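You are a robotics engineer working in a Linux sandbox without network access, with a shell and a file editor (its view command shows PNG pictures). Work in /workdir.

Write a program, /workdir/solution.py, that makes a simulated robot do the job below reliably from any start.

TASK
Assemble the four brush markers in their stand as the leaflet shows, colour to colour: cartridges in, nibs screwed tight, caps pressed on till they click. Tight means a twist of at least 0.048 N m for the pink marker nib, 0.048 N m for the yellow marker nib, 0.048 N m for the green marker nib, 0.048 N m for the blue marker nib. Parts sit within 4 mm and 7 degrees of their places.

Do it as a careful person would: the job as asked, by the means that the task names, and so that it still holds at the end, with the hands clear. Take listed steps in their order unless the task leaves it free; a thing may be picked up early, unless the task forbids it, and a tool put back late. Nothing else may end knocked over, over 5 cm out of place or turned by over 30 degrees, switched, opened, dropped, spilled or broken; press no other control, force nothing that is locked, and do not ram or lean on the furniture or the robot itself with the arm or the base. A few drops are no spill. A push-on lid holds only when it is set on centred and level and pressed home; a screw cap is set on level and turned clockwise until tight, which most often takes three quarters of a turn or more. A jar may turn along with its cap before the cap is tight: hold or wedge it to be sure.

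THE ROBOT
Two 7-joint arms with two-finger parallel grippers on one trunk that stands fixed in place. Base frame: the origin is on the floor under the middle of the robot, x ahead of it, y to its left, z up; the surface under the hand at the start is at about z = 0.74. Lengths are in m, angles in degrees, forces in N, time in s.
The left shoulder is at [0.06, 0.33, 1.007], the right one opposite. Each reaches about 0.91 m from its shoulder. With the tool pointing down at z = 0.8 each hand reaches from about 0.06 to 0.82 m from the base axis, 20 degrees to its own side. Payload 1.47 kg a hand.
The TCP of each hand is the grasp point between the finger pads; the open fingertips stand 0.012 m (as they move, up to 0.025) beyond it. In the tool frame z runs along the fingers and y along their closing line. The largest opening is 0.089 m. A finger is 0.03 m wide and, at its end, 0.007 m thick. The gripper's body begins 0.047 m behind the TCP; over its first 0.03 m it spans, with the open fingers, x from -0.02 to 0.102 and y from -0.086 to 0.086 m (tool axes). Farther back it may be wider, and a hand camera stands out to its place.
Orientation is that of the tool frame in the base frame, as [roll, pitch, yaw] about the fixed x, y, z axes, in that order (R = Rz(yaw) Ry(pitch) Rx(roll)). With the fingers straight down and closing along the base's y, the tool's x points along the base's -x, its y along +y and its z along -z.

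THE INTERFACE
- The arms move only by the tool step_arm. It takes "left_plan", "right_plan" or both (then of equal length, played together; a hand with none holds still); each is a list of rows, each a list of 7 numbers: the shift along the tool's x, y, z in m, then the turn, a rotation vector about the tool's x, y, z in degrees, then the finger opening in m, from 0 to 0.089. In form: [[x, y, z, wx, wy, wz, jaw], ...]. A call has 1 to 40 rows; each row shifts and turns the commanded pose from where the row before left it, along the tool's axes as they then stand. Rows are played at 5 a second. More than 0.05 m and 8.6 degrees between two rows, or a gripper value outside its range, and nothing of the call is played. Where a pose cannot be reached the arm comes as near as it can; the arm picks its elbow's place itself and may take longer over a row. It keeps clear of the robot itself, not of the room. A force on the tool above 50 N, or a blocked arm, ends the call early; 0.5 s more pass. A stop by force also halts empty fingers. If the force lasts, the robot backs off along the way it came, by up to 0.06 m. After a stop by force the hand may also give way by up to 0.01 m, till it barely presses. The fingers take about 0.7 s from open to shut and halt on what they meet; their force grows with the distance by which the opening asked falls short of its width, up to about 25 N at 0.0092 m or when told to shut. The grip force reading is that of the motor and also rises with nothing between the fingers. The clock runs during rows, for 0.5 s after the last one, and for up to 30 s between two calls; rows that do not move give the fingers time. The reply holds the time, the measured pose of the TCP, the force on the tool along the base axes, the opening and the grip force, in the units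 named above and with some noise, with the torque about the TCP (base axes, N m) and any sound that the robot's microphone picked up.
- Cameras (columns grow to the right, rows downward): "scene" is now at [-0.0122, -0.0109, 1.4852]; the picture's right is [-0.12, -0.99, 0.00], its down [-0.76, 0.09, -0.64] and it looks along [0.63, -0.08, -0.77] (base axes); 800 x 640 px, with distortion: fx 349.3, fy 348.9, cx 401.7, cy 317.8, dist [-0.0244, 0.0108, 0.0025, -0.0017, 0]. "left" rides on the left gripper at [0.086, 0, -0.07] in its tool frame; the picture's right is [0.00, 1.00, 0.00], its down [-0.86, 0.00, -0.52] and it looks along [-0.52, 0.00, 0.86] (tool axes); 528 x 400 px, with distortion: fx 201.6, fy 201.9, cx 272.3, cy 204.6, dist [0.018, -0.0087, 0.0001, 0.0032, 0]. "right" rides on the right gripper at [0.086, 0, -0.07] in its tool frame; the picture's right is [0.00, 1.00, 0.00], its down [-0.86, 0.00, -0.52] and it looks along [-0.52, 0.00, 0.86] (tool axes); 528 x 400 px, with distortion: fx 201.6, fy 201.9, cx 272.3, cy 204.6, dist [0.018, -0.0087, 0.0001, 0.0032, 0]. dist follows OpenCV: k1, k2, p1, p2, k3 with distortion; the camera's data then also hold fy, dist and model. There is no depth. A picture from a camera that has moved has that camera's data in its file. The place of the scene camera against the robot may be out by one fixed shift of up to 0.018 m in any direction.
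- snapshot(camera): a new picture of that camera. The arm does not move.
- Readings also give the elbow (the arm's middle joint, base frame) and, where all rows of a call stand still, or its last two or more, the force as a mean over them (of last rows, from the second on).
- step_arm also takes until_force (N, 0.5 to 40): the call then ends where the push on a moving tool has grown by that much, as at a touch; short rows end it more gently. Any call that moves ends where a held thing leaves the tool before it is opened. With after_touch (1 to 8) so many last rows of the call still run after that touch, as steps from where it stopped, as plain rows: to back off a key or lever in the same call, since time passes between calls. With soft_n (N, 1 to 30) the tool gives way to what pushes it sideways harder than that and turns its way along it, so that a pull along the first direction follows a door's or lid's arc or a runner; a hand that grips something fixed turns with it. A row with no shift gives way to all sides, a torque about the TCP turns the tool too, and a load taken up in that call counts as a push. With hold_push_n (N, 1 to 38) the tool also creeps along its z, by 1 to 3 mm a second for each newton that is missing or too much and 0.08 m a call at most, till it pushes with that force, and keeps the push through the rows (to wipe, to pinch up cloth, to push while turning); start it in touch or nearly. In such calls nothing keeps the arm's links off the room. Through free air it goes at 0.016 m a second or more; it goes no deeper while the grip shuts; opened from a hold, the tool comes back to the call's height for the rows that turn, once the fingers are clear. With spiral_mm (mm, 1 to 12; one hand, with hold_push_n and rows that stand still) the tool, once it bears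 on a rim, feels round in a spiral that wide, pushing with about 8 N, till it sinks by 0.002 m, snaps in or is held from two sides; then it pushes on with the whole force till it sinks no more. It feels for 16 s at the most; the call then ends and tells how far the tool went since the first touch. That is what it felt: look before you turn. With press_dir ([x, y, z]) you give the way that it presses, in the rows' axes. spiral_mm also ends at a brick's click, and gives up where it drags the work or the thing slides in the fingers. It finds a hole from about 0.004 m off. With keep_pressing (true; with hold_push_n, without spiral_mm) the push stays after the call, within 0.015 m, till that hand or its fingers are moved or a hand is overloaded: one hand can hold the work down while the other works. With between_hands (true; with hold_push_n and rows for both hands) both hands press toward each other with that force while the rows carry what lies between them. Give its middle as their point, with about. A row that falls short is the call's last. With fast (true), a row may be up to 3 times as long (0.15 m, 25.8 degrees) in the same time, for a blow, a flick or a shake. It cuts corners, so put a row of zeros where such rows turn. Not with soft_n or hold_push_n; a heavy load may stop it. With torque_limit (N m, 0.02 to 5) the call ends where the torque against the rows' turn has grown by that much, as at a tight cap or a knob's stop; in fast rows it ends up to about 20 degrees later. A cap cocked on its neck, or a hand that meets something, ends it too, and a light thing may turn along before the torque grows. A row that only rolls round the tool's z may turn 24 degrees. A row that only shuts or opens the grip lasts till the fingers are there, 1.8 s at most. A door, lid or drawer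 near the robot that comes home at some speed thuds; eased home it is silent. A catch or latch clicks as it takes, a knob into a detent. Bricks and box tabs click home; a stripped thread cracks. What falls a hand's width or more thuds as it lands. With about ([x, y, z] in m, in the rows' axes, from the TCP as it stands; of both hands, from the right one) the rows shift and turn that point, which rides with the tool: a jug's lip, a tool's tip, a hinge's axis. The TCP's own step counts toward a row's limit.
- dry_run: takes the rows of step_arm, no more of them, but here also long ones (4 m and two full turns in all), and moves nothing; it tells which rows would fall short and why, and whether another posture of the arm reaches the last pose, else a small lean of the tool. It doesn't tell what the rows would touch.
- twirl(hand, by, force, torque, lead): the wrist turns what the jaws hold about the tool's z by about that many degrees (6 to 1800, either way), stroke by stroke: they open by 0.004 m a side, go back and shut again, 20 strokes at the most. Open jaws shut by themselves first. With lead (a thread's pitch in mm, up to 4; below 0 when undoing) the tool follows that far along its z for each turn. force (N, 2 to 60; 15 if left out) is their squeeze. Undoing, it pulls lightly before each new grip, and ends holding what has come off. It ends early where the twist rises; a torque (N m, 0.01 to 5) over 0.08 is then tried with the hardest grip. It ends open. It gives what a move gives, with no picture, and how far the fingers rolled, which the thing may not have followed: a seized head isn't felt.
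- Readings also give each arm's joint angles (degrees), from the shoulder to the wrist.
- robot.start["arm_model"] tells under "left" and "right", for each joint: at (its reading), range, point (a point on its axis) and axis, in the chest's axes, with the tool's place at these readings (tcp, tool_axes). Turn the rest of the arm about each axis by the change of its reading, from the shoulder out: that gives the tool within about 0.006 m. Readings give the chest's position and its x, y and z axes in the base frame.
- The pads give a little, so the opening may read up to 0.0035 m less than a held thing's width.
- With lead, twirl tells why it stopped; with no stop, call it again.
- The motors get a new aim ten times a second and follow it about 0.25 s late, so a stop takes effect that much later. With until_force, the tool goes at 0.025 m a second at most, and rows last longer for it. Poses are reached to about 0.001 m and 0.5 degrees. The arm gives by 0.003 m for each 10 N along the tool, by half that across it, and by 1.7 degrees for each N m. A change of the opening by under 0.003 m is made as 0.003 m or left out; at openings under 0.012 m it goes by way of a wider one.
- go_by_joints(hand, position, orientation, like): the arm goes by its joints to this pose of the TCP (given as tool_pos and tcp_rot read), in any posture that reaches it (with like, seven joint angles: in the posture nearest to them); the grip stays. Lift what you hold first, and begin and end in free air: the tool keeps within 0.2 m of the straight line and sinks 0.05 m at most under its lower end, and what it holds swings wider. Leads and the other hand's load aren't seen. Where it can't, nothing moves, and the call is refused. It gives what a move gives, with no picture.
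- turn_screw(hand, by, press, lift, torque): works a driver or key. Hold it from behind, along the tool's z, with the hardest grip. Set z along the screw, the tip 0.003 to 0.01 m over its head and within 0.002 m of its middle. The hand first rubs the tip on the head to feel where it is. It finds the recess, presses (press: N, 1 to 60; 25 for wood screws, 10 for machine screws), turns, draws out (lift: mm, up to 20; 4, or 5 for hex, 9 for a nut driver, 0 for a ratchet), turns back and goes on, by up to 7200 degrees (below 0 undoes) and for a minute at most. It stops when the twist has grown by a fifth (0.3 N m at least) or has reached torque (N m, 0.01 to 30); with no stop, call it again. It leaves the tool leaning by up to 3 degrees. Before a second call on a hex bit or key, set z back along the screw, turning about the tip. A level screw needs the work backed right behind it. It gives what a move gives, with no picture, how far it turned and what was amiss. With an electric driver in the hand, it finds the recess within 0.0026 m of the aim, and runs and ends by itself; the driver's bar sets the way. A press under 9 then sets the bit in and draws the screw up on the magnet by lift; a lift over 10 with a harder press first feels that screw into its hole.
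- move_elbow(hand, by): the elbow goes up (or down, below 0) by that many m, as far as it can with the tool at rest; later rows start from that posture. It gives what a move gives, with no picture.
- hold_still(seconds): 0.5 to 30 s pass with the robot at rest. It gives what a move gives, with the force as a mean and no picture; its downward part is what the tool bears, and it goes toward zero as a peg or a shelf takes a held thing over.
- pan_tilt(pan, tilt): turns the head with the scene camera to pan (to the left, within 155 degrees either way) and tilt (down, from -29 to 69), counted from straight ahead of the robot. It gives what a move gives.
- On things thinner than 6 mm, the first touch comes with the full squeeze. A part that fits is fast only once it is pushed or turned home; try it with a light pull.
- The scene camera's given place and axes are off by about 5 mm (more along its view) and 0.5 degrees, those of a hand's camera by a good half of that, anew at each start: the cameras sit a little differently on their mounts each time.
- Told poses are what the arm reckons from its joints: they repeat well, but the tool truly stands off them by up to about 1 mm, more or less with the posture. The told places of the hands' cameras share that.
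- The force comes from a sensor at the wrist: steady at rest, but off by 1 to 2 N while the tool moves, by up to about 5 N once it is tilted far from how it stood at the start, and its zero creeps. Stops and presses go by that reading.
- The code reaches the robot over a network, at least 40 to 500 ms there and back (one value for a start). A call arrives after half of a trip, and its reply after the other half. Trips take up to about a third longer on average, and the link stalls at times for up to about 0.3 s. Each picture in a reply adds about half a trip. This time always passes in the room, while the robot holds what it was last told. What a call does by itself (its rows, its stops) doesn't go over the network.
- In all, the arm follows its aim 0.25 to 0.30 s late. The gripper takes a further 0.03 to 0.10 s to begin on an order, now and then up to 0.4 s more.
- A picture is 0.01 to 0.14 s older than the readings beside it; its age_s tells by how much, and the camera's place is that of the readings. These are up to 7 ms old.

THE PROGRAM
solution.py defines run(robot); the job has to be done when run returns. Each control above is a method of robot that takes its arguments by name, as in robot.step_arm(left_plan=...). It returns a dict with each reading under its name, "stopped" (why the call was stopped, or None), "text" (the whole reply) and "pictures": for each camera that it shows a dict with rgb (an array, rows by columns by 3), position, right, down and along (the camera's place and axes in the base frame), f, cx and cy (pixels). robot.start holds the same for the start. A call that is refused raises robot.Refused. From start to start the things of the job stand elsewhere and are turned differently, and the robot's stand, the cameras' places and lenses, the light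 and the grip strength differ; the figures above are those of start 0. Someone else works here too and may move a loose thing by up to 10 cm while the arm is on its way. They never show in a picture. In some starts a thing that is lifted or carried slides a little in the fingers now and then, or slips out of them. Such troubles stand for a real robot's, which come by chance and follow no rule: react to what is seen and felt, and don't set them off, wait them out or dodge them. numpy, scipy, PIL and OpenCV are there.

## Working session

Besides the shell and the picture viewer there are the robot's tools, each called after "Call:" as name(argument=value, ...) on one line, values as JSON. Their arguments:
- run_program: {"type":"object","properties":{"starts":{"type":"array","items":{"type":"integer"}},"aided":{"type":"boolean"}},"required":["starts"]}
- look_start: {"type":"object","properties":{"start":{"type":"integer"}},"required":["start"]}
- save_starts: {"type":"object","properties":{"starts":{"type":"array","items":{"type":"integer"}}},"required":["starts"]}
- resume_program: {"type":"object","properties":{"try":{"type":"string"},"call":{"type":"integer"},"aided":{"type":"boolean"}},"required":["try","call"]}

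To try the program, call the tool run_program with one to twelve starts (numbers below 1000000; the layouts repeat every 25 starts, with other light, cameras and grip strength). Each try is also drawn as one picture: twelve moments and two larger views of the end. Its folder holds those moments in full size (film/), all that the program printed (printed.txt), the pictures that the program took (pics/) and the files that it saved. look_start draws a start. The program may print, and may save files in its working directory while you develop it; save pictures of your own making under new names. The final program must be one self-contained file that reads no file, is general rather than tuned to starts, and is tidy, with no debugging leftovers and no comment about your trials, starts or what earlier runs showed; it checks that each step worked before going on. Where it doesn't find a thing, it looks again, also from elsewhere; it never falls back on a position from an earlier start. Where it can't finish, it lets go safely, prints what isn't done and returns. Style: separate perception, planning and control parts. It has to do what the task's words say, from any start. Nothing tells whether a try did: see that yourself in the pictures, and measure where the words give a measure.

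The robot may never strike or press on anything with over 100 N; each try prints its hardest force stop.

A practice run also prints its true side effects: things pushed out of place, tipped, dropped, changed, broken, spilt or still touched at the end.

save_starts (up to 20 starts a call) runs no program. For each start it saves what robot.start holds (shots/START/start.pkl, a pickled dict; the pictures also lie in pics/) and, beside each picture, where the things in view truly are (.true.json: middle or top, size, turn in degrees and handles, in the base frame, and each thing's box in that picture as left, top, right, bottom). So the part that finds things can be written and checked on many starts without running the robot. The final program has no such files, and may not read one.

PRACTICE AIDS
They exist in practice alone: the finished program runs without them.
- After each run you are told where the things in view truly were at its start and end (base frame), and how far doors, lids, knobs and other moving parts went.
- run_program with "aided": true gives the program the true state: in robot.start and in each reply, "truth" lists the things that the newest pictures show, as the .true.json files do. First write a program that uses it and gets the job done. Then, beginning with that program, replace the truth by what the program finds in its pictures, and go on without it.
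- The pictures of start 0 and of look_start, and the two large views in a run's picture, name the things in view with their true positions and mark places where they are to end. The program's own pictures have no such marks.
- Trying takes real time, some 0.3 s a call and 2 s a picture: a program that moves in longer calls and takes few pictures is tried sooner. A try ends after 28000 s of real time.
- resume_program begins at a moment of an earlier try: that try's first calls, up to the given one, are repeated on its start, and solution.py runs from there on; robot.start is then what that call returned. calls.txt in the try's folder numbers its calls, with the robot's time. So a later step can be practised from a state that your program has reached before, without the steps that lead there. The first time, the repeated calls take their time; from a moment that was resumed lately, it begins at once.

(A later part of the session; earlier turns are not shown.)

```bash
cd /workdir && cat src/30_planning.py
```

```text
# =============================================================================
# Planning
# =============================================================================

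FAR = 0.04               # clearances are not measured beyond this
TRAVEL_CLEARANCE = 0.015
LINK_SLACK = 0.01        # the links keep this much more room than the hand
BASELINE = 0.08          # between the two views of a look
RELEASE_GAP = 9 * MM     # the fingers open by this much to let go
ELBOW_FOLD = 158         # folded farther, the arm comes too near to itself


class Chain:
    """Kinematics of one arm; every method works on many postures at once."""

    SEEDS = np.array([[0, 10, 0, 80, 0, 40, 0], [0, 30, 0, 110, 0, -40, 0],
                      [-20, 30, 30, 120, -110, 85, 0], [20, 30, -30, 120, 110, 85, 0],
                      [20, 30, 30, 120, -110, 85, 0], [-20, 30, -30, 120, 110, 85, 0]], float)

    def __init__(self, start, hand):
        model = start["arm_model"][hand]
        chest = make_pose(start["chest position"], np.array(start["chest axes"]).T)
        self.zero, self.range = np.array(model["at"]), np.array(model["range"])
        self.range[3, 1] = min(self.range[3, 1], ELBOW_FOLD)
        self.points = transform(chest, np.array(model["point"]))
        self.axes = unit(np.array(model["axis"]) @ chest[:3, :3].T)
        tool_axes = np.array(model["tool_axes"])
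        self.tool = chest @ make_pose(model["tcp"], frame(tool_axes[2], tool_axes[0]))
        self.skews = np.cross(np.eye(3), self.axes[:, None])
        self.shoulder = self.points[0]

    def forward(self, q):
        """The tool's pose, and a point on the axis of each joint with that axis."""
        angles = np.radians(np.atleast_2d(q) - self.zero)[:, :, None, None]
        turns = np.eye(3) + np.sin(angles) * self.skews + (1 - np.cos(angles)) * (self.skews @ self.skews)
        axes, offset = np.broadcast_to(np.eye(3), (len(turns), 3, 3)), 0.0
        points, directions = [], []
        for i in range(7):
            points.append(axes @ self.points[i] + offset)
            directions.append(axes @ self.axes[i])
            axes = axes @ turns[:, i]
            offset = points[i] - axes @ self.points[i]
        return make_pose(offset, axes) @ self.tool, np.stack(points, 1), np.stack(directions, 1)

    def refine(self, poses, q):
        """Postures near q that reach the poses, and whether they do.

        Six joints set the TCP and the direction of the fingers; the last one then sets the roll.
        """
        q = np.array(np.broadcast_to(q, (len(poses), 7)), float)
        low, high = self.range[:, 0] + 4, self.range[:, 1] - 4
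        active = np.arange(len(q))
        for _ in range(40):
            tool, points, axes = self.forward(q[active])
            goal = poses[active]
            error = np.concatenate([goal[:, :3, 3] - tool[:, :3, 3],
                                    0.2 * (goal[:, :3, 2] - tool[:, :3, 2])], axis=1)
            off = np.linalg.norm(error, axis=1) > 0.2 * MM
            active = active[off]
            if not len(active):
                break
            tool, points, axes = tool[off], points[off, :6], axes[off, :6]
            jacobian = np.concatenate([np.cross(axes, tool[:, None, :3, 3] - points),
                                       0.2 * np.cross(axes, tool[:, None, :3, 2])], axis=2)
            normal = jacobian @ jacobian.transpose(0, 2, 1) + 2e-4 * np.eye(6)
            step = np.degrees(np.linalg.solve(normal, jacobian @ error[off, :, None])[..., 0])
            step *= np.minimum(1, 20 / (np.abs(step).max(axis=1, keepdims=True) + 1e-9))
            q[active, :6] = np.clip(q[active, :6] + step, low[:6], high[:6])
        tool, _, axes = self.forward(q)
        have, want = tool[:, :3, 0], poses[:, :3, 0]
        roll = np.degrees(np.arctan2(dot(np.cross(have, want), axes[:, 6]), dot(have, want)))
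        q[:, 6] = (q[:, 6] + roll + 180) % 360 - 180
        reached = (q[:, 6] > low[6]) & (q[:, 6] < high[6])
        reached[active] = False
        return q, reached

    def postures(self, poses, current):
        """Postures from several seeds that reach the poses, with the index of the pose of each."""
        seeds = np.tile(np.vstack([self.SEEDS, current]), (len(poses), 1, 1))
        wrists = poses[:, :3, 3] - 0.25 * poses[:, :3, 2] - self.shoulder
        seeds[:, :-1, 0] += azimuth_of(wrists)[:, None] * self.axes[0, 2]
        index = np.repeat(np.arange(len(poses)), seeds.shape[1])
        q, reached = self.refine(poses[index], seeds.reshape(-1, 7))
        return q[reached], index[reached]

    def strain(self, q):
        """How unhandy postures are: near a joint's limit, stretched out or with the elbow low."""
        room = np.minimum(q - self.range[:, 0], self.range[:, 1] - q)
        _, points, _ = self.forward(q)
        stretch = np.linalg.norm(points[:, 4] - self.shoulder, axis=1)
        return (np.sum(np.clip(1 - room / 20, 0, 1) ** 2, axis=1) * 3 + np.clip((stretch - 0.60) / 0.03, 0, None) ** 2
                + np.clip((self.shoulder[2] + 0.1 - points[:, 3, 2]) / 0.1, 0, None) ** 2)

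    def links(self, q):
        """The tool's pose, and balls that cover the arm up to the hand: their centres and radii."""
        tool, points, axes = self.forward(q)
        shoulder, upper, elbow, wrist, flange = (points[:, i] for i in (0, 2, 3, 4, 6))
        bend = wrist + axes[:, 4] * dot(elbow - wrist, axes[:, 4])[:, None] * 0.75
        housing = flange - 0.1 * tool[:, :3, 2]
        spans = [(shoulder, upper, 0.075), (elbow, bend, 0.07), (bend, wrist, 0.055), (housing, flange, 0.047)]
        centres = [a + (b - a) * k for a, b, _ in spans for k in (0, 0.25, 0.5, 0.75, 1)] + [wrist]
        radii = [radius for _, _, radius in spans for _ in range(5)] + [0.065]
        return tool, np.stack(centres, axis=1), np.array(radii)

    def solids(self, q, jaw):
        tool, centres, radii = self.links(q)
        return [Ball(c, r) for c, r in zip(centres[0], radii)] + [b.placed(tool[0]) for b in hand_boxes(jaw)]


def clearance(solids, points, radii=0.0):
    """For each set of points (n, m, 3), the least distance of balls round them from the solids."""
    flat = points.reshape(-1, 3)
    radii = np.broadcast_to(radii, points.shape[:-1]).ravel()
    least = np.full(len(flat), FAR)
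    low, high, reach = flat.min(axis=0), flat.max(axis=0), radii.max() + FAR
    squares = dot(flat, flat)
    for solid in solids:
        centre, limit = solid.centre, solid.bound + reach
        if np.linalg.norm(centre - np.clip(centre, low, high)) < limit:
            near = np.flatnonzero(squares - 2 * flat @ centre < limit ** 2 - centre @ centre)
            least[near] = np.minimum(least[near], solid.distance(flat[near]) - radii[near])
    return least.reshape(points.shape[:-1]).min(axis=-1)


@functools.lru_cache(maxsize=64)
def hand_points(jaw, fine):
    """Points on the hand's surface; fine ones lie close enough to miss no stud or nib tip."""
    boxes = hand_boxes(jaw)
    spacings = [4 * MM] * 2 + [6 * MM] * 2 + [9 * MM] * 4 + [16 * MM] * 2 + [22 * MM] * 4
    return np.vstack([box.skin(spacing if fine else 28 * MM) for box, spacing in zip(boxes, spacings)])


def hand_clearance(solids, poses, jaw, fine=True):
    return clearance(solids, transform(poses, hand_points(round(jaw, 3), fine)))


def sweep_clearance(solids, starts, ends, jaw):
    """The hand's clearance on straight ways along which it does not turn."""
    ways = ends[:, :3, 3] - starts[:, :3, 3]
    shares = np.linspace(0, 1, int(np.linalg.norm(ways, axis=1).max() / (12 * MM)) + 2)
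    return np.min([hand_clearance(solids, shifted(starts, share * ways), jaw, fine=False) for share in shares], axis=0)


def load_clearance(solids, poses, load):
    """Clearance of a part that is given in the tool frame."""
    stations = np.linspace(0, load.kind.length, 7)
    return clearance(solids, transform(poses, load.at(stations)), load.kind.radius_at(stations))


def holding(load, part, closings):
    """Tool poses that put a load, given in the tool frame, where a part is, for directions of the closing line."""
    axes = frame(part.axis, closings) @ frame(load.axis, [0, 1, 0]).T
    return make_pose(part.foot - axes @ load.foot, axes)


def holdings(load, part, spacing=10):
    """Such poses all round the part, beginning with a level closing line, in which the fingers don't point up."""
    level = frame(part.axis, np.cross(part.axis, UP) if part.is_lying else [1, 0, 0])
    poses = holding(load, part, heading(np.arange(0, 360, spacing)) @ level.T)
    return poses[poses[:, 2, 2] < 0.05]


def gripped(part, angle, station, overhang):
    """A part in the tool frame: at an angle to the fingers, which reach by the overhang beyond a station of it."""
    axis = np.array([np.sin(np.radians(angle)), 0, -np.cos(np.radians(angle))])
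    return replace(part, foot=UP * (fingertip(part.width) - overhang) - axis * station, axis=axis)


def between_pads(part, tool):
    """A part in the tool frame after the fingers have shut on it and centred it."""
    load = part.placed(np.linalg.inv(tool))
    return replace(load, foot=load.foot * [1, 0, 1], axis=unit(load.axis * [1, 0, 1]))


def contact_length(load):
    x, _, z = load.at(np.arange(MM / 2, load.kind.shank, MM)).T
    depth = fingertip(load.width) - z
    return np.sum((np.abs(x) < PAD_HALF_WIDTH - MM) & (depth > MM) & (depth < PAD_LENGTH - MM)) * MM


def grasps(part, angles):
    """Ways to hold a part by its shank, as (cost, load). The angles are given in order of preference."""
    radius, found = part.kind.radius, []
    overhangs = [(0.52 * radius, 0), (0.38 * radius, 0.7), (0.25 * radius, 1.8)] if part.is_lying else [(9 * MM, 0)]
    for (rank, angle), (overhang, cost) in itertools.product(enumerate(angles), overhangs):
        for station in np.arange(0, part.kind.shank + 8 * MM, 4 * MM):
            load = gripped(part, angle, station, overhang)
            contact = contact_length(load)
            if contact > 9 * MM:
                off_pad = max(0.0, 12 * MM - station) + max(0.0, station - part.kind.shank + 6 * MM)
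                found.append((0.3 * rank + cost + max(0.0, 26 * MM - contact) / (8 * MM) + off_pad / (20 * MM), load))
    return found


def neck_grasps(part):
    """Such ways for a lying part's neck, just beyond its shank. They are good enough to move it aside."""
    station = part.kind.shank + PAD_HALF_WIDTH + 2 * MM
    overhangs = (4.5 * MM, 3 * MM) if part.is_lying and part.kind.handles > 1 else ()
    return [(4.0 + rank, gripped(replace(part, handle=1), 90, station, overhang)) for rank, overhang in enumerate(overhangs)]


def lookouts(poses):
    """From a load that hangs over its place: two poses, drawn back and to either side, that show the place.

    The more the hand is tilted, the more of the place the fingers would hide.
    """
    across, tilted = unit(poses[..., :3, 1] * [1, 1, 0]), 1 - poses[..., 2:3, 2] ** 2
    back = (30 + 60 * tilted) * MM * np.cross(across, UP)
    return [shifted(poses, side * (45 + 25 * tilted) * MM * across + back) for side in (-1, 1)]


def turned_about(poses, point, angle):
    """Poses turned about the upright line through a point."""
    return make_pose(point, turn(UP * angle)) @ make_pose(-point) @ poses


def tightness(room):
    """The cost of having only so much room round the hand; infinite where it is too little."""
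    return np.where(room > 1.5 * MM, 2.5 * np.clip(1 - room / (7 * MM), 0, 1) ** 2, np.inf)


def likely_places(world, kind, colour):
    """Where to look for a part: where it is known to be, then at the patches of its colour. With each, whether it may stand."""
    def unlikeliness(place):
        wrong_board = world.has_sockets_at(place) != (kind in (BARREL, CARTRIDGE))
        return 0.3 * wrong_board + np.linalg.norm(place - world.last_seen.get((kind, colour), place))

    known = world.loose.get((kind, colour))
    places = sorted((spot.place for spot in world.spots if spot.colour == colour), key=unlikeliness)
    return ([(known.middle, not known.is_lying)] if known else []) + [(p, world.has_sockets_at(p)) for p in places]


@dataclass(eq=False)
class Reach:
    """A way for the arm to work at a pose: it travels to a posture above it and sinks from there."""
    pose: np.ndarray
    posture: np.ndarray
    rise: float
    above: np.ndarray
    cost: float
    load: Part = None           # what the fingers hold at the pose, in the tool frame
    jaw: float = JAW_OPEN       # their opening as they come down round it
    stroke: float = 0.0         # how far the hand can turn it, either way from the pose


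class Planner:
    """Plans for one arm in the world as it is known, with the other arm at rest."""

    def __init__(self, chain, posture, world, other_arm, failed_picks=(), refused=()):
        self.chain, self.posture, self.world = chain, posture, world
        self.failed_picks, self.refused = failed_picks, refused
        self.ground, self.things = world.ground(), world.things() + other_arm
        self.solids = self.ground + self.things

    # --- Postures and routes

    def arm_clearance(self, q, jaw, load=None):
        tool, centres, radii = self.chain.links(q)
        room = np.minimum(clearance(self.solids, centres[:, 2:], radii[2:]),
                          hand_clearance(self.solids, tool, jaw, fine=False))
        return room if load is None else np.minimum(room, load_clearance(self.solids, tool, load))

    def best_reach(self, poses, costs, rise=0.0, others=(), origin=None):
        """The cheapest way to one of the poses that also reaches it risen, and its like in each of the others."""
        origin = self.posture if origin is None else origin
        usable = np.flatnonzero(np.isfinite(costs))
        if not len(usable):
            return None
        q, index = self.chain.postures(poses[usable], origin)
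        if not len(q):
            return None
        index = usable[index]
        strain, room, good = np.zeros(len(q)), np.full(len(q), FAR), np.ones(len(q), bool)
        for goals in (poses, *others, shifted(poses, rise * UP)):
            there, reached = self.chain.refine(goals[index], q)
            way = np.linalg.inv(poses[index]) @ goals[index]
            allowed = 12 + 400 * np.linalg.norm(way[:, :3, 3], axis=1) + 1.3 * np.degrees(Rotation.from_matrix(way[:, :3, :3]).magnitude())
            good &= reached & (np.abs(there - q).max(axis=1) < allowed)
            _, centres, radii = self.chain.links(there)
            room = np.minimum(room, clearance(self.solids, centres[:, 2:], radii[2:]))
            strain = np.maximum(strain, self.chain.strain(there))
        total = costs[index] + strain + np.linalg.norm(there - origin, axis=1) / 200 + 2 * np.clip(1 - room / 0.025, 0, 1)
        total += sum(10.0 * (np.abs(there - posture).max(axis=1) < 20) for posture in self.refused)
        total[~good | (room < LINK_SLACK)] = np.inf
        best = np.argmin(total)
        return Reach(poses[index[best]], q[best], rise, there[best], total[best]) if np.isfinite(total[best]) else None

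    def leg_is_free(self, start, end, jaw, load, ends):
        """Whether the straight way between two postures is clear; a load also keeps near the line of the ends."""
        steps = int(np.abs(end - start).max() / 2.5) + 2
        q = start + np.linspace(0, 1, steps)[:, None] * (end - start)
        places = self.chain.forward(q)[0][:, :3, 3]
        if load is not None:
            line = (ends[1] - ends[0])[:2]
            along = np.clip((places - ends[0])[:, :2] @ line / (line @ line + 1e-9), 0, 1)
            if np.linalg.norm((places - ends[0])[:, :2] - np.outer(along, line), axis=1).max() > 0.1:
                return False
        from_ends = np.linalg.norm(places[:, None] - ends, axis=2).min(axis=1)
        needed = np.minimum(TRAVEL_CLEARANCE, 3 * MM + 0.3 * from_ends)
        return all(np.all(self.arm_clearance(q[k::3], jaw, load) > needed[k::3]) for k in range(min(3, steps)))

    def route(self, goal, jaw, load=None):
        """Postures that lead to the goal posture by straight legs, or None."""
        ends = np.array([self.posture, goal])
        tools = self.chain.forward(ends)[0]
        places = tools[:, :3, 3]

        def is_free(stops):
            stops = [self.posture, *stops]
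            return all(self.leg_is_free(a, b, jaw, load, places) for a, b in zip(stops, stops[1:]))

        def raised(share, rise, inward):
            """A posture on the way that has the tool over the straight line, raised and drawn in."""
            q = self.posture + share * (goal - self.posture)
            tool = self.chain.forward(q)[0]
            place = places[0] + share * (places[1] - places[0])
            tool[0, :3, 3] = place + rise * UP + inward * unit(self.chain.shoulder - place)
            q_new, reached = self.chain.refine(tool, q)
            return q_new[0] if reached[0] and abs(q_new[0, 6] - q[6]) < 90 else None

        if is_free([goal]):
            return [goal]
        for shares in ([0.5], [0.15, 0.85], [0, 0.5, 1], [0, 0.25, 0.5, 0.75, 1]):
            for rise, inward in itertools.product((0.03, 0.07, 0.12, 0.18), (0, 0.05, 0.09)):
                stops = [raised(share, rise, inward) for share in shares]
                if all(q is not None for q in stops) and is_free(stops + [goal]):
                    return stops + [goal]
        return None

    # --- Work

    def park(self, side):
        poses = make_pose([0.33, 0.52 * side, 1.03], leaning(side * np.array([20.0]), np.array([10.0])))
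        return self.best_reach(poses, np.zeros(1))

    def look(self, target, distance, slant, azimuth):
        """A reach for the first of two views of a target; the second lies a baseline along the tool's y."""
        turns, leans, backs = (grid.ravel() for grid in np.meshgrid([0, -25, 25, -60, 60, -95, 95], [0, -15, 15, 30], [0, 0.04]))
        axes = leaning(azimuth + turns, slant + 14 + leans)
        sights = np.outer(distance + backs, unit([-0.25, 0, 1])) + [0, BASELINE / 2, 0]
        firsts = make_pose(target - np.einsum("nij,nj->ni", axes, CAMERA_POSE[:3, 3] + sights), axes)
        seconds = shifted(firsts, BASELINE * axes[:, :, 1])
        room = sweep_clearance(self.solids, firsts, seconds, JAW_OPEN)
        costs = np.abs(turns) / 40 + np.abs(leans) / 10 + backs / 0.04
        return self.best_reach(firsts, np.where(room > TRAVEL_CLEARANCE + 3 * MM, costs, np.inf), others=[seconds])

    def picking(self, part, load):
        """A reach that brings the open fingers round a loose part so that they take it as that load."""
        poses = holdings(load, part, 15)
        poses = poses[hand_clearance(self.ground, poses, load.width + 12 * MM, fine=False) > 1.2 * MM]
        if not len(poses):
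            return None
        jaws = load.width + np.array([14, 10, 7]) * MM
        costs = np.array([tightness(hand_clearance(self.things, poses, jaw))
                          + np.where(hand_clearance(self.ground, poses, jaw) > 1.2 * MM, 0, np.inf) for jaw in jaws])
        rise = 0.07 if part.is_lying else 0.1
        reach = self.best_reach(poses, costs.min(axis=0) + 3 * np.abs(poses[:, 2, 1]) + self.regret(poses), rise)
        return reach and replace(reach, load=load, jaw=jaws[np.argmin(costs[:, np.argmin(np.abs(poses - reach.pose).sum(axis=(1, 2)))])])

    def regret(self, poses):
        """The cost of poses for being like ones at which a pick has failed."""
        return sum(2.0 * ((np.linalg.norm(poses[:, :3, 3] - failed[:3, 3], axis=1) < 5 * MM)
                          & (np.abs(poses[:, :3, :3] - failed[:3, :3]).max(axis=(1, 2)) < 0.15)) for failed in self.failed_picks)

    def release_costs(self, poses, load):
        jaws = load.width + np.array([0, RELEASE_GAP])
        return tightness(np.minimum(*(hand_clearance(self.solids, poses, jaw) for jaw in jaws)))

    def placing(self, load, step, origin=None):
        """A reach that brings a load to where the step ends, from a height at which the hand can look aside."""
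        foot = self.world.stand.hole(load.colour) + UP * (step.end - HOLE_DEPTH)
        poses = holdings(load, replace(load, foot=foot, axis=UP))
        poses = poses[dot(poses[:, :3, 2], foot - self.chain.shoulder) > -0.05]
        if not len(poses):
            return None
        rise = max([step.mouth] + [marker.kind.length for marker in self.world.markers()]) + 22 * MM - step.end
        asides = lookouts(shifted(poses, UP * rise))
        costs = self.release_costs(poses, load)
        costs[sweep_clearance(self.solids, *asides, load.width) < 6 * MM] = np.inf
        reach = self.best_reach(poses, costs, rise, asides, origin)
        return reach and replace(reach, load=load)

    def free_patches(self, kind):
        """Points on level ground, the roomiest first, that are handy for the arm and leave room for a part."""
        world = self.world
        corners = np.vstack([thing.solid().skin(1.0) for thing in (world.stand, *world.boards)])
        low, high = corners.min(axis=0) + 0.04, corners.max(axis=0) - 0.04
        points = np.array([(x, y, world.level_at([x, y, 0])) for x in np.arange(low[0], high[0], 0.02)
                           for y in np.arange(low[1], high[1], 0.02)])
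        points = points[np.abs(np.linalg.norm((points - self.chain.shoulder)[:, :2], axis=1) - 0.5) < 0.17]
        rim = circle(kind.length / 2 + 10 * MM, count=8)
        points = points[[all(abs(world.level_at(p) - point[2]) < MM for p in point + rim) for point in points]]
        points = points[points[:, 2] < STUD_BOARD_TOP + MM]
        if not len(points):
            return points
        return points[np.argsort(-clearance(self.things, points[:, None] + rim + UP * kind.radius), kind="stable")]

    def laying(self, load, origin=None):
        """A reach that lays or stands a load on a free patch of the ground."""
        kind, poses = load.kind, []
        for point in self.free_patches(kind)[:60]:
            lying = [replace(load, foot=point + UP * kind.radius - axis * kind.length / 2, axis=axis)
                     for axis in heading(azimuth_of(point - self.chain.shoulder) + np.array([0, -50, 50, -100, 100]))]
            for part in (*lying, replace(load, foot=point, axis=UP)):
                if clearance(self.things, part.at(np.linspace(0, kind.length, 5))[None], kind.radius)[0] > 12 * MM:
                    poses += list(holdings(load, part, 180 if part.is_lying else 90))
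        poses = np.reshape(poses, (-1, 4, 4))
        if len(poses):
            poses = poses[hand_clearance(self.ground, shifted(poses, 3 * MM * UP), load.width, fine=False) > 0][:120]
        if not len(poses):
            return None
        costs = tightness(hand_clearance(self.things, poses, load.width + RELEASE_GAP))
        reach = self.best_reach(poses, costs + 2.0 * (poses[:, 2, :3] @ load.axis > 0.9), 0.07, origin=origin)
        return reach and replace(reach, load=load)

    def transfer(self, part, ways, putting):
        """The best pick of a part in one of some ways after which putting(load, origin) finds a way on; or None."""
        best, least = None, np.inf
        for cost, load in sorted(ways, key=lambda way: way[0]):
            if cost + 1.5 >= least:
                break
            pick = self.picking(part, load)
            put = pick and cost + pick.cost < least and putting(load, pick.above)
            if put and cost + pick.cost + put.cost < least:
                least = cost + pick.cost + put.cost
                best = replace(pick, cost=least)
        return best

    def fetching(self, part, step):
        angles = (82, 74, 88, 66, 58, 50) if part.is_lying else (10, 20, 0, 70, 30, 60, 40, 50)
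        return self.transfer(part, grasps(part, angles), lambda load, origin: self.placing(load, step, origin))

    def clearing(self, part):
        """The best pick of a part that is only to be laid down elsewhere."""
        angles = (90, 105, 75, 120, 60, 135, 45) if part.is_lying else (45, 55) if part.tilt < 90 else (135, 125)
        return self.transfer(part, grasps(part, angles) + neck_grasps(part), self.laying)

    def steadying(self, marker):
        """A reach that takes a marker's barrel from the side, just above the stand."""
        options = []
        for cost, angle in enumerate((85, 78)):
            load = gripped(marker, angle, 45 * MM, 7 * MM)
            poses = holdings(load, marker)
            poses = poses[dot(poses[:, :3, 2], marker.foot - self.chain.shoulder) > 0]
            jaw = 2 * marker.kind.radius + 14 * MM
            reach = self.best_reach(poses, cost + tightness(hand_clearance(self.solids, poses, jaw)), 0.125)
            options += [replace(reach, load=load, jaw=jaw)] if reach else []
        return min(options, key=lambda reach: reach.cost, default=None)

    def screwing(self, nib):
        """A reach that takes a nib from above in the middle of a stroke; the hand leans where it must."""
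        best, jaw = None, 2 * NIB.radius + RELEASE_GAP
        for cost, angle, stroke in sorted((a / 12 + (72 - s) / 20, a, s) for a in (0, 12, 24, 36) for s in (72, 48, 30)):
            if best and best.cost < cost + 1:
                break
            load = gripped(nib, angle, 14 * MM + PAD_HALF_WIDTH * np.sin(np.radians(angle)), 9 * MM)
            poses = holdings(load, nib, 6)
            room = hand_clearance(self.solids, shifted(poses, -5.5 * MM * UP), jaw)
            room = ndimage.minimum_filter1d(room, stroke // 3 + 1, mode="wrap")[::3]
            ends = [turned_about(poses[::3], nib.foot, side * stroke) for side in (-1, 1)]
            reach = self.best_reach(poses[::3], cost + tightness(room), 0.075, ends)
            if reach and (best is None or reach.cost < best.cost):
                best = replace(reach, load=load, jaw=jaw, stroke=stroke)
        return best

    def pressing(self, marker):
        """A reach that sets the shut fingertips on top of a marker; the hand leans where it must."""
        top = marker.at(marker.kind.length)
        tilts, azimuths = (grid.ravel() for grid in np.meshgrid([0, 8, 16, 24], np.arange(0, 360, 20)))
        axes = leaning(azimuths, tilts)
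        poses = make_pose(top - axes[:, :, 2] * fingertip(0.0) + UP * np.sin(np.radians(tilts))[:, None] * 9 * MM, axes)
        room = hand_clearance(self.solids, shifted(poses, 8 * MM * UP), 0.0)
        reach = self.best_reach(poses, tilts / 4 + tightness(room), 0.05)
        return reach and replace(reach, jaw=0.0)
```

```bash
cd /workdir && cat dev/rec.py; cat dev/pl.py; ls runs | tail -30
```

```text
# ---- development hooks ----
import pickle, time, builtins, traceback
np.set_printoptions(precision=2, suppress=True, linewidth=200)
LOG = open('log.txt', 'w')
def log(*a): builtins.print(*a, file=LOG, flush=True)
class Abort(Exception): pass
NPRINT = [0]; LIMIT = 7
def print(*a):
    log('PRINT', *a); builtins.print(*[str(x)[:110] for x in a]); NPRINT[0] += 1
    if NPRINT[0] == LIMIT: raise Abort()
NSHOT = [0]; TRUTH = {}; TAG = ['']; NCALL = [0]; JOB = []
def _picture(self, camera):
    r = self.robot.snapshot(camera=camera); NCALL[0] += 1
    pic = r['pictures'][camera]
    for t in r.get('truth') or []: TRUTH[t['name']] = t
    j = JOB[0]; arm = [a for a in j.arms if a.hand == camera]
    enc = lambda p: p and (p.kind.name, p.colour, p.foot, p.axis)
    shot = dict(cam=camera, tag=TAG[0], pic={k: v for k, v in pic.items() if k != 'rgb'}, truth=r.get('truth'),
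                png=cv2.imencode('.png', pic['rgb'])[1], state={k: v for k, v in self.readings.items() if k not in ('pictures', 'truth', 'arm_model')},
                mount=arm and arm[0].mount, gains=arm and arm[0].gains, load=arm and enc(arm[0].load), progress=dict(j.world.progress),
                stand=j.world.stand and (j.world.stand.pose, j.world.stand.order), loose=[enc(p) for p in j.world.loose.values()],
                boards=[(b.pose, b.studded) for b in j.world.boards], leaflet=j.world.leaflet and (j.world.leaflet.pose, 2 * j.world.leaflet.half))
    log('   shot', NSHOT[0], camera, TAG[0]); NSHOT[0] += 1
    with open('shots.pkl', 'ab') as f: pickle.dump(shot, f)
    return pic
Rig.picture = _picture
_call = Rig.call
def _logged(self, control, **kw):
    NCALL[0] += 1
    try: r = _call(self, control, **kw)
    except Setback as e:
        log('   REFUSED', control, str(e)[:200]); raise
    h = kw.get('hand') or ('left' if 'left_plan' in kw else 'right')
    extra = [x for x in r['text'].split('\n') if not x.startswith(('left_', 'right_', 'chest', 'head', 'time_s', 'left joints', 'right joints', 'stopped in', 'truth')) and x]
    plan = kw.get(h + '_plan', [])
    st = (r['stopped'] or '').replace('the force on the tool changed by as much as was asked; the commanded pose now lies on th', 'TOUCH;')
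    log(f"  #{NCALL[0]} {r['time_s']:6.1f} {control[:2]} {h[0]} n{len(plan)}" + ('f' if 'until_force' in kw else '') + ('t' if 'torque_limit' in kw else ''), np.array(r[h + '_tool_pos']) * 1000, 'q', np.round(r[h + '_joint angles']).astype(int), 'F', r[h + '_ft_force'], 'T', r[h + '_ft_torque'], 'w', r[h + '_width'],
        ('dq %.0f' % np.abs(np.array(kw['like']) - r[h + '_joint angles']).max()) if 'like' in kw else '', st[:45] if 'TOUCH' in st else st[:160], ' '.join(extra)[:160])
    return r
Rig.call = _logged
def tname(p): return f"{p.colour} {'ink' if p.kind is CARTRIDGE else 'marker'} {p.kind.name}"
def terr(p):
    t = TRUTH.get(tname(p)); return 'err %s' % ((p.middle - t['centre']) / MM).round(1) if t else ''
def show(x):
    if isinstance(x, Part): return f"<{x} {(x.middle / MM).round(1)} tilt {x.tilt:.1f} az {azimuth_of(x.axis):.0f} {terr(x) if x.middle[2] > .5 else ''}>"
    if isinstance(x, Reach): return f"<reach cost {x.cost:.1f} tilt {angle_between(x.pose[:3, 2], -UP):.0f} xaz {azimuth_of(x.pose[:3, 0]):.0f} jaw {x.jaw / MM:.0f} q {x.posture.round().astype(int)} " + (f"th {angle_between(x.load.axis, -UP):.0f} contact {contact_length(x.load) / MM:.0f} foot {(x.load.foot / MM).round()}" if x.load else '') + (f" stroke {x.stroke}" if x.stroke else '') + '>'
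    if isinstance(x, Stand): return f"<stand {x.pose[:3, 3] / MM} {azimuth_of(x.pose[:3, 0]):.1f} {TRUTH.get('marker stand', {}).get('centre')}>"
    if isinstance(x, Sighting): return f"{show(x.part)} q {x.quality:.2f} seen {x.seen:.2f} gain {x.gain:.0f}"
    if isinstance(x, (list, tuple)): return '[' + ', '.join(show(y) for y in x) + ']'
    if isinstance(x, np.ndarray): return str((x / MM).round(1)) if x.shape == (3,) else ''
    if isinstance(x, (Step, Kind)): return x.name
    if isinstance(x, Arm): return x.hand
    return str(x) if isinstance(x, (str, int, float, type(None))) else ''
def traced(owner, name, enter=False):
    f = getattr(owner, name) if owner else globals()[name]
    def g(*a, **k):
        if enter: log('>', name, *[show(x) for x in a if not isinstance(x, Reach)]); TAG[0] = name
        t = time.process_time(); r = f(*a, **k)
        if not enter: log('=', name, show(r), '%.1fs' % (time.process_time() - t))
        return r
    setattr(owner, name, g) if owner else globals().__setitem__(name, g)
for n in ('survey', 'inspect', 'look_for', 'pick', 'lay_down', 'make_handy', 'add_part', 'tighten', 'take_aim', 'screw', 'withdraw', 'calibrate', 'press_home', 'press', 'look_round'): traced(Job, n, True)
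for n in ('fetching', 'clearing', 'steadying', 'screwing', 'pressing'): traced(Planner, n)
for n in ('measure_stand', 'note_parts', 'measure_again', 'measure_aim', 'measure_nib', 'steps_seen'): traced(None, n)
def _check_load(self, pictures):
    t = TRUTH.get(tname(self.load)); p = self.load.placed(self.pose)
    if t: log('= load err(tool)', ((p.middle - t['centre']) @ self.pose[:3, :3] / MM).round(1), 'tilt %.0f' % p.tilt, 'true', t.get('tilt'))
Arm.check_load = _check_load
_init = Job.__init__
def _job(self, robot):
    _init(self, robot); JOB.append(self)
    if 'arm_model' in robot.start: pickle.dump({k: v for k, v in robot.start.items() if k != 'pictures'}, open('start.pkl', 'wb'))
Job.__init__ = _job
_run = run
def run(robot):
    try: _run(robot)
    except Abort: pass
    except Exception: log(traceback.format_exc()); builtins.print(traceback.format_exc()[-400:])
# offline planning test on survey runs
from o1 import *
import pickle
def show(x): return None if x is None else f"c{x.cost:.1f} tilt{angle_between(x.pose[:3,2],-UP):.0f} jaw{x.jaw/MM:.0f} th{angle_between(x.load.axis,-UP):.0f} L{contact_length(x.load)/MM:.0f}"+(f" s{x.stroke}" if x.stroke else '')
def go(r):
    out=[]
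    S=views_of(shots(r)); st=pickle.load(open(f'/workdir/runs/{r}/start.pkl','rb')); T={}
    for s in S: T.update(s['T'])
    v=S[0]['view']; W=World(); W.stand=find_stand(v); v=View(S[0]['pic'],shifted(v.pose,true_stand(S)[:3,3]-W.stand.pose[:3,3]),white_balance(S[0]['pic']))
    W.stand=find_stand(v); W.leaflet=find_leaflet(v); W.boards=find_boards(v); W.spots=find_spots(v,W)
    out.append(f"{r} spots {collections.Counter(s.colour for s in W.spots)}")
    ch={h:Chain(st,h) for h in HANDS}; q={h:np.array(S[0]['state'][h+'_joint angles']) for h in HANDS}
    def P(h,extra=None):
        o='left' if h=='right' else 'right'; return Planner(ch[h],q[h],W,extra or ch[o].solids(q[o],.089))
    W.spots=[]
    for c in COLOURS:
        for k in (BARREL,CARTRIDGE):
            try: W.loose[k,c]=true_standing(T,c,k)
            except KeyError: pass
    L=[s for s in S if s['tag'] in('nibs','far')]
    for a,b in zip(L[::2],L[1::2]):
        V=[a['view'],b['view']]
        for w in V: blank_out_fixtures(w,W)
        for c in COLOURS:
            for g in find_parts(V,c,[NIB,CAP],lambda p:p[1]<W.stand.pose[1,3]+.1):
                if g.seen>.95 and g.quality>.8: W.loose[g.part.kind,c]=rested(g.part,W)
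    for step in STEPS:
        line=[]
        for c in COLOURS:
            t=time.time()
            if step is TIGHTEN:
                m=W.marker(c); nib=Part(NIB,c,m.at(SET_NIB.end),UP); tn=min(HANDS,key=lambda h:np.linalg.norm(nib.foot-ch[h].shoulder)); hd='left' if tn=='right' else 'right'
                h=P(hd).steadying(m); x=h and P(tn,ch[hd].solids(h.posture,.0195)).screwing(nib); line.append(f"{show(h)}/{tn[0]} {show(x)} {time.time()-t:.0f}s")
            elif (step.kind,c) in W.loose:
                p=W.loose[step.kind,c]; h='left' if p.middle[1]>0 else 'right'
                x=P(h).fetching(p,step); line.append(f"{show(x)} {time.time()-t:.0f}s"+('' if x else ' clearing '+str(show(P(h).clearing(p))))); del W.loose[step.kind,c]
            W.progress[c]+=1
        out.append('  '+step.name[:7]+' '+' | '.join(line))
    return '\n'.join(out)
if __name__=='__main__':
    from multiprocessing import Pool
    cv2.setNumThreads(1)
    with Pool(2) as Pl: print('\n'.join(Pl.map(go,sys.argv[1:])))
011_start0
012_start1
012_start17
012_start6
013_start10
013_start11
013_start12
013_start15
013_start20
013_start21
013_start4
013_start8
014_start0
014_start2
015_start0
015_start2
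016_start3
016_start5
016_start7
016_start9
017_start13
017_start14
017_start16
017_start18
017_start19
017_start22
018_start0
019_start14
020_start14
021_start14
```

```bash
cd /workdir && sed -n 1,360p src/20_perception.py
```

```text
# =============================================================================
# Perception
# =============================================================================

TABLE_CHROMA = np.array([-0.15, 0.0, -0.11])    # log of red, green and blue over green, in white light


def camera_pose(picture):
    return make_pose(picture["position"], frame(picture["along"], picture["right"]))


class View:
    """A white-balanced picture with the pose of its camera."""

    def __init__(self, picture, pose, gains=1.0):
        self.pose, self.origin = pose, pose[:3, 3]
        self.rgb = picture["rgb"].astype(np.float32) * np.float32(gains)
        self.focus = np.array([picture["f"], picture.get("fy", picture["f"])])
        self.middle = np.array([picture["cx"], picture["cy"]]) - 0.5
        self.distortion = np.array(picture.get("dist", np.zeros(5)), float)
        self.clear = np.ones(self.rgb.shape[:2], np.uint8)    # zero where the robot's own hand is in the way
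        self.fixed = collections.defaultdict(lambda: np.zeros_like(self.clear))    # where a colour is no loose part's
        self.maps = {}

    def project(self, points):
        local = (points - self.origin) @ self.pose[:3, :3]
        depth = np.maximum(local[..., 2], 0.01)
        x, y = np.clip(local[..., 0] / depth, -2, 2), np.clip(local[..., 1] / depth, -2, 2)
        k1, k2, p1, p2, k3 = self.distortion
        r2 = x * x + y * y
        radial = 1 + r2 * (k1 + np.minimum(r2, 3) * (k2 + r2 * k3))
        bent = np.stack([x * radial + 2 * p1 * x * y + p2 * (r2 + 2 * x * x),
                         y * radial + 2 * p2 * x * y + p1 * (r2 + 2 * y * y)], axis=-1)
        return bent * self.focus + self.middle

    def on_plane(self, pixels, height):
        """Where the rays through the pixels meet a level plane."""
        straight = (np.reshape(pixels, (-1, 1, 2)) - self.middle) / self.focus
        straight = cv2.undistortPoints(straight, np.eye(3), self.distortion).reshape(-1, 2)
        rays = np.column_stack([straight, np.ones(len(straight))]) @ self.pose[:3, :3].T
        return self.origin + rays * ((height - self.origin[2]) / np.minimum(rays[:, 2:], -1e-3))

    def chroma(self):
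        """Log of red over green and of blue over green, which shade does not change."""
        logs = np.log(cv2.GaussianBlur(self.rgb, (0, 0), 0.6) + 5)
        return logs[..., 0] - logs[..., 1], logs[..., 2] - logs[..., 1]

    def redness(self):
        return cv2.GaussianBlur(self.chroma[0], (0, 0), 0.8)


def sample(image, pixels):
    """Bilinear values of an image at pixels of any shape; zero outside it."""
    return ndimage.map_coordinates(image, [pixels[..., 1], pixels[..., 0]], order=1, output=np.float32)


def white_balance(picture):
    """Gains that give the table top, the greenest large surface in view, its own colour."""
    small = cv2.resize(picture["rgb"], None, fx=0.25, fy=0.25, interpolation=cv2.INTER_AREA).reshape(-1, 3)
    small = small[(small.min(axis=1) > 35) & (small.max(axis=1) < 240)]
    logs = np.log(small.astype(float))
    logs -= logs[:, 1:2]
    greenness = -logs[:, 0] - 0.3 * logs[:, 2]
    low, high = np.percentile(greenness, [88, 97])
    return np.exp(TABLE_CHROMA - np.median(logs[(greenness >= low) & (greenness <= high)], axis=0))


# --- Fitting the outline of a rigid body to edges ----------------------------

def circle(radius, height=0.0, count=32):
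    return heading(np.arange(count) * 360 / count) * radius + UP * height


def outline(view, pieces, spacing=1.5):
    """Points round the silhouette of convex pieces, each given by its corners, with outward image normals."""
    hulls = []
    for corners in pieces:
        pixels = view.project(corners)
        order = cv2.convexHull(pixels.astype(np.float32), returnPoints=False).ravel()
        sides = np.roll(pixels[order], -1, axis=0) - pixels[order]
        lengths = np.linalg.norm(sides, axis=1) + 1e-9
        hulls.append((corners[order], pixels[order], sides[:, ::-1] * [1, -1] / lengths[:, None], lengths))
    all_points, all_normals = [], []
    for hull in hulls:
        corners, _, normals, lengths = hull
        ends = np.cumsum(lengths)
        steps = np.arange(spacing / 2, ends[-1], max(spacing, ends[-1] / 400))
        side = np.searchsorted(ends, steps)
        back = ((ends[side] - steps) / lengths[side])[:, None]
        points = corners[side] * back + np.roll(corners, -1, axis=0)[side] * (1 - back)
        beyond = view.project(points) + normals[side]
        outer = np.ones(len(points), bool)
        for other in hulls:
            if other is not hull:
                outer &= (beyond @ other[2].T - dot(other[1], other[2])).max(axis=1) > 0.3
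        all_points.append(points[outer])
        all_normals.append(normals[side][outer])
    return np.vstack(all_points), np.vstack(all_normals)


def find_edges(image, pixels, normals, reach):
    """Offset along each normal at which the image falls most steeply, and by how much per pixel."""
    offsets = np.arange(-reach - 1, reach + 1.01, 0.5)
    profiles = sample(image, pixels[:, None] + offsets[:, None] * normals[:, None])
    falls = ndimage.convolve1d(profiles[:, :-2] - profiles[:, 2:], [0.25, 0.5, 0.25], axis=1, mode="nearest")
    offsets = offsets[1:-1]
    best = 1 + np.argmax((falls * np.exp(-0.5 * (offsets / (1.3 * reach)) ** 2))[:, 1:-1], axis=1)
    before, peak, after = (falls[np.arange(len(best)), best + k] for k in (-1, 0, 1))
    between = 0.5 * (after - before) / np.maximum(2 * peak - before - after, 1e-6)
    return offsets[best] + 0.5 * np.clip(between, -1, 1), np.where(np.abs(between) <= 1, peak, 0)


@dataclass(eq=False)
class Fit:
    pose: np.ndarray
    found: int      # points of the outline at which an edge lies
    expected: int   # points of the outline that are in view

    @property
    def support(self):
        return self.found / max(self.expected, 1)


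def fit_outline(views, body, pose, spread, reaches=(5, 3, 2, 2)):
    """Move a body from a guessed pose until its outline lies on edges in the views.

    The spread says how far the guess may be out: three shifts in mm and three turns, in the body's axes.
    Blur makes all edges seem a little too far in or out; that is fitted along with the pose.
    """
    scale = np.array([MM] * 3 + [np.radians(1)] * 3)
    stiffness = 1 / np.array([*spread, 0.3]) ** 2
    moved = np.zeros(7)
    for reach in reaches:
        slopes, offsets, expected = [], [], 0
        for view in views:
            points, normals = outline(view, [transform(pose, piece) for piece in body.pieces])
            local = (points - pose[:3, 3]) @ pose[:3, :3]
            pixels = view.project(points)
            seen = body.shows(view, local, pixels, normals) & (sample(view.clear, pixels) > 0.99)
            points, normals, local, pixels = points[seen], normals[seen], local[seen], pixels[seen]
            offset, fall = find_edges(body.image(view), pixels, normals, reach)
            real = body.is_edge(view, pixels + offset[:, None] * normals, normals, fall)
            nudged = view.project(points[:, None] + 1e-4 * pose[:3, :3].T)
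            push = dot(nudged - pixels[:, None], normals[:, None]) / 1e-4
            slope = np.column_stack([np.hstack([push, np.cross(local, push)]) * scale, np.ones(len(push))])
            slopes.append(slope[real])
            offsets.append(offset[real])
            expected += len(points)
        slopes, offsets = np.vstack(slopes), np.concatenate(offsets) - moved[6]
        step = np.zeros(7)
        for tolerance in (reach, reach / 2, reach / 3, reach / 4):
            weights = 1 / (1 + ((offsets - slopes @ step) / tolerance) ** 2) ** 2
            step = np.linalg.solve(slopes.T @ (slopes * weights[:, None]) + np.diag(stiffness),
                                   slopes.T @ (offsets * weights) - stiffness * moved)
        pose = pose @ make_pose(step[:3] * MM, turn(step[3:6]))
        moved += step
    return Fit(pose, int(np.sum(np.abs(offsets - slopes @ step) < 0.9)), expected)


class Body:
    """What fit_outline needs: convex pieces, and a mix of red, green and blue that is high on them."""
    pieces, mix, least_fall = (), (0, 0, 0), 5

    def image(self, view):
        if self.mix not in view.maps:
            view.maps[self.mix] = view.rgb @ np.float32(self.mix)
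        return view.maps[self.mix]

    def shows(self, view, points, pixels, normals):
        return np.ones(len(points), bool)

    def is_edge(self, view, pixels, normals, falls):
        return falls > self.least_fall


class Holes(Body):
    """The stand's holes, at the lower rim of their chamfer."""
    mix, least_fall = (-1, 0, 0.4), 8

    def __init__(self, middles):
        self.pieces = [circle(HOLE_RADIUS, -1.5 * MM) + middle for middle in middles]


class OnTable(Body):
    """A pale or wooden thing, which is redder than the table round it."""
    least_fall = 0.012

    def __init__(self, corners):
        self.pieces = [corners]

    def image(self, view):
        return view.redness

    def is_edge(self, view, pixels, normals, falls):
        return (falls > self.least_fall) & (sample(surface(view, "table"), pixels + 3 * normals) > 0.5)


class Fingers(Body):
    """The open fingers in the frame of the hand's camera as it should sit."""
    mix, least_fall = (-0.33, -0.34, -0.33), 10

    def __init__(self, width):
        self.corner = np.array([0, width / 2, fingertip(width)])
        layers = [((15.1, -14.1), (0.0, 1.0), (-0.3, -39)), ((16.1, -14.1), (2.0, 6.7), (-1.7, -39))]
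        self.pieces = [transform(np.linalg.inv(CAMERA_POSE),
                                 (self.corner + np.array(list(itertools.product(*layer))) * MM) * [1, side, 1])
                       for layer in layers for side in (-1, 1)]

    def shows(self, view, points, pixels, normals):
        points = transform(CAMERA_POSE, points)
        points[:, 1] = np.abs(points[:, 1])
        x, y, z = (points - self.corner).T / MM
        pad_without_corners = (y < 0.01) & (z > -30) & ((np.abs(x) < 11) | (z < -5))
        return pad_without_corners | ((y > 2.6) & (z > -17))


def find_camera_mount(pictures, width):
    """The true pose of a hand's camera in the tool frame, from where it sees the fingers; or None."""
    views, fingers = [View(picture, CAMERA_POSE) for picture in pictures], Fingers(width)
    rough = fit_outline(views, fingers, CAMERA_POSE, [8, 8, 8, 0.01, 0.01, 0.01], (16, 10, 5, 3))
    fit = fit_outline(views, fingers, rough.pose, [3, 3, 3, 0.3, 0.3, 0.3], (3, 2, 2))
    return CAMERA_POSE @ np.linalg.inv(fit.pose) @ CAMERA_POSE if fit.support > 0.6 else None


def hull_mask(view, pieces, margin):
    """The pixels that convex pieces cover, with a margin in pixels."""
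    mask = np.zeros(view.clear.shape, np.uint8)
    for corners in pieces:
        cv2.fillConvexPoly(mask, cv2.convexHull(np.int32(view.project(corners) * 8)), 1, shift=3)
    return cv2.dilate(mask, cv2.getStructuringElement(cv2.MORPH_ELLIPSE, (2 * margin + 1,) * 2)) > 0


def hand_view(picture, tool, mount, gains, width):
    """A view of a hand's camera, with the hand itself masked out."""
    view = View(picture, tool @ mount, gains)
    hide_hand(view, tool, width)
    return view


def hide_hand(view, tool, width):
    boxes = [box for pair in finger_boxes(width) for box in pair] + [PALM]
    view.clear[hull_mask(view, [box.placed(tool).skin(1.0) for box in boxes], 2)] = 0


# --- Parts -------------------------------------------------------------------

# For each colour: a mix that is high on it and about nought on the room, and the
# limits a * red chroma + b * blue chroma > c within which a pixel counts as of that colour.
PAINTS = {
    "pink": ((0.35, -1.0, 0.65), [(1, 0, 0.22), (-0.3, 1, 0.0)]),
    "yellow": ((0.25, 0.55, -1.1), [(0, -1, 0.47), (-1.6, -1, 0.3), (1, 0, -0.15)]),
    "green": ((-0.9, 0.9, -0.1), [(-1, 0, 0.29), (0.3, -1, 0.1)]),
    "blue": ((-0.4, -0.6, 1.0), [(0, 1, 0.18), (-1, 0, -0.06)]),
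}
LYING_LEVELS = np.array([0, 10, 20, 38]) * MM
STANDING_LEVELS = np.array([0, 4, 9, 20]) * MM
SOCKET_DEPTH = 16.2 * MM


def paint(view, colour):
    """For each pixel, from 0 to 1, how surely it is of the colour."""
    if colour not in view.maps:
        red, blue = view.chroma
        margin = np.minimum.reduce([a * red + b * blue - c for a, b, c in PAINTS[colour][1]])
        view.maps[colour] = np.clip(0.5 + margin / 0.12, 0, 1).astype(np.float32)
    return view.maps[colour]


def blobs(mask, least_area):
    """The pixels (column, row) of each connected patch."""
    _, labels, stats, _ = cv2.connectedComponentsWithStats(np.uint8(mask))
    return [np.argwhere(labels[y:y + h, x:x + w] == k)[:, ::-1] + (x, y)
            for k, (x, y, w, h, area) in enumerate(stats) if k and area >= least_area]


class PartBody(Body):
    """A part, with its middle as the origin and its axis as z. So much of its foot may be sunk out of sight."""

    def __init__(self, kind, colour, sunk=0.0):
        self.kind, self.colour, self.sunk, self.mix = kind, colour, sunk, PAINTS[colour][0]
        self.pieces = [np.vstack([circle(r0, max(s0, sunk)), circle(r1, s1)]) - UP * kind.length / 2
                       for s0, s1, r0, r1 in kind.sections]

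    def is_painted(self, stations):
        return self.kind.is_coloured(stations, 0.7 * MM) & (stations > self.sunk + MM if self.sunk else True)

    def shows(self, view, points, pixels, normals):
        return self.is_painted(points[:, 2] + self.kind.length / 2) & (sample(view.fixed[self.colour], pixels + 2 * normals) == 0)

    def is_edge(self, view, pixels, normals, falls):
        inside, outside = (sample(paint(view, self.colour), pixels + k * normals) for k in (-1.3, 2.5))
        return (falls > 4) & (inside > 0.3) & (outside < 0.6)

    def agreement(self, views, middles, axes):
        """For many poses: the share of points inside that have the colour, and that of points just outside."""
        kind = self.kind
        stations = np.linspace(self.sunk + 2 * MM, kind.length - 3 * MM, 11)
        stations = stations[self.is_painted(stations)]
        radii = kind.radius_at(stations)[:, None]
        centres = middles[:, None] + (stations - kind.length / 2)[:, None] * axes[:, None]
        sums = np.zeros((2, 2, len(middles)))
        for view in views:
            sight = unit(middles - view.origin)
            across = unit(np.cross(axes, sight) + 1e-9)
            along = np.cross(sight, across)
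            end_on = np.abs(dot(axes, sight))[:, None]
            inner = [centres + k * radii * across[:, None] for k in (-0.65, 0, 0.65)]
            outer = [centres + k * (radii + 3 * MM) * across[:, None] for k in (-1, 1)]
            for end, sign in ((0, -1), (kind.length, 1)):
                beyond = middles + (end - kind.length / 2) * axes + sign * along * (kind.radius_at(end) * end_on + 3 * MM)
                outer += [beyond[:, None]] * 3
            for row, points in enumerate((inner, outer)):
                pixels = np.rint(view.project(np.hstack(points))).astype(int)
                columns, rows = np.moveaxis(np.clip(pixels, 0, np.array(view.clear.shape[::-1]) - 1), -1, 0)
                seen = (view.clear > view.fixed[self.colour])[rows, columns] * (pixels[..., 0] == columns) * (pixels[..., 1] == rows)
                sums[row] += (paint(view, self.colour)[rows, columns] * seen).sum(axis=1), seen.sum(axis=1)
        least_seen = 1.6 * len(stations) * min(len(views), 2)
        return sums[0, 0] / np.maximum(sums[0, 1], least_seen), sums[1, 0] / np.maximum(sums[1, 1], 1)


def slices_of(part, sunk=0.0):
    """The part cut at its band, with its two end faces: the corners and the first and last station of each slice."""
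    kind, pose = part.kind, make_pose(part.foot, frame(part.axis, part.axis[[1, 2, 0]] * [1, -1, 1] + 1e-3))
    cuts = np.unique(np.clip([*kind.sections[:, :2].ravel(), *kind.bands.ravel()], sunk, None))
    for low, high in zip([cuts[0], *cuts], [*cuts, cuts[-1]]):
        corners = np.vstack([circle(kind.radius_at(low + 1e-6), low), circle(kind.radius_at(high - 1e-6), high)])
        yield transform(pose, corners), low, high


def part_mask(view, part, margin):
    return hull_mask(view, [corners for corners, _, _ in slices_of(part)], margin)


@dataclass(eq=False)
class Sighting:
    part: Part
    gain: float         # the pixels of its colour that it explains, less those that it calls for in vain
    quality: float      # up to 1: the share of it that has its colour, less that of its surroundings
    seen: float         # the share of it that is in view


def drawing(view, part, slices):
    """The part as a view would show it: the corner of a window, and in it where the part is, where it has
    its colour, and how surely that shows; seen at a grazing angle the plastic mirrors the room instead."""
    level, hulls = (view.origin - part.foot) @ part.axis, []
    for corners, low, high in sorted(slices, key=lambda piece: -abs((piece[1] + piece[2]) / 2 - level)):
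        coloured = float(part.kind.is_coloured((low + high) / 2))
        facing = np.linalg.norm(np.cross(unit(view.origin - part.at(low)), part.axis)) if high > low else 1.0
        hulls.append((view.project(corners), (255, 255 * coloured, 255 * coloured * np.clip((facing - 0.35) / 0.4, 0.15, 1))))
    every = np.vstack([pixels for pixels, _ in hulls])
    corner, size = np.floor(every.min(axis=0)) - 5, np.int32(np.ptp(every, axis=0)) + 12
    canvas = np.zeros((3 * size[1], 3 * size[0], 3), np.uint8)
    for pixels, values in hulls:
        cv2.fillConvexPoly(canvas, cv2.convexHull(np.int32((pixels - corner) * 24 + 8)), values, shift=3)
    return corner, np.moveaxis(cv2.resize(canvas, tuple(size), interpolation=cv2.INTER_AREA) / 255, -1, 0)


def compare(views, part, sunk=0.0):
```

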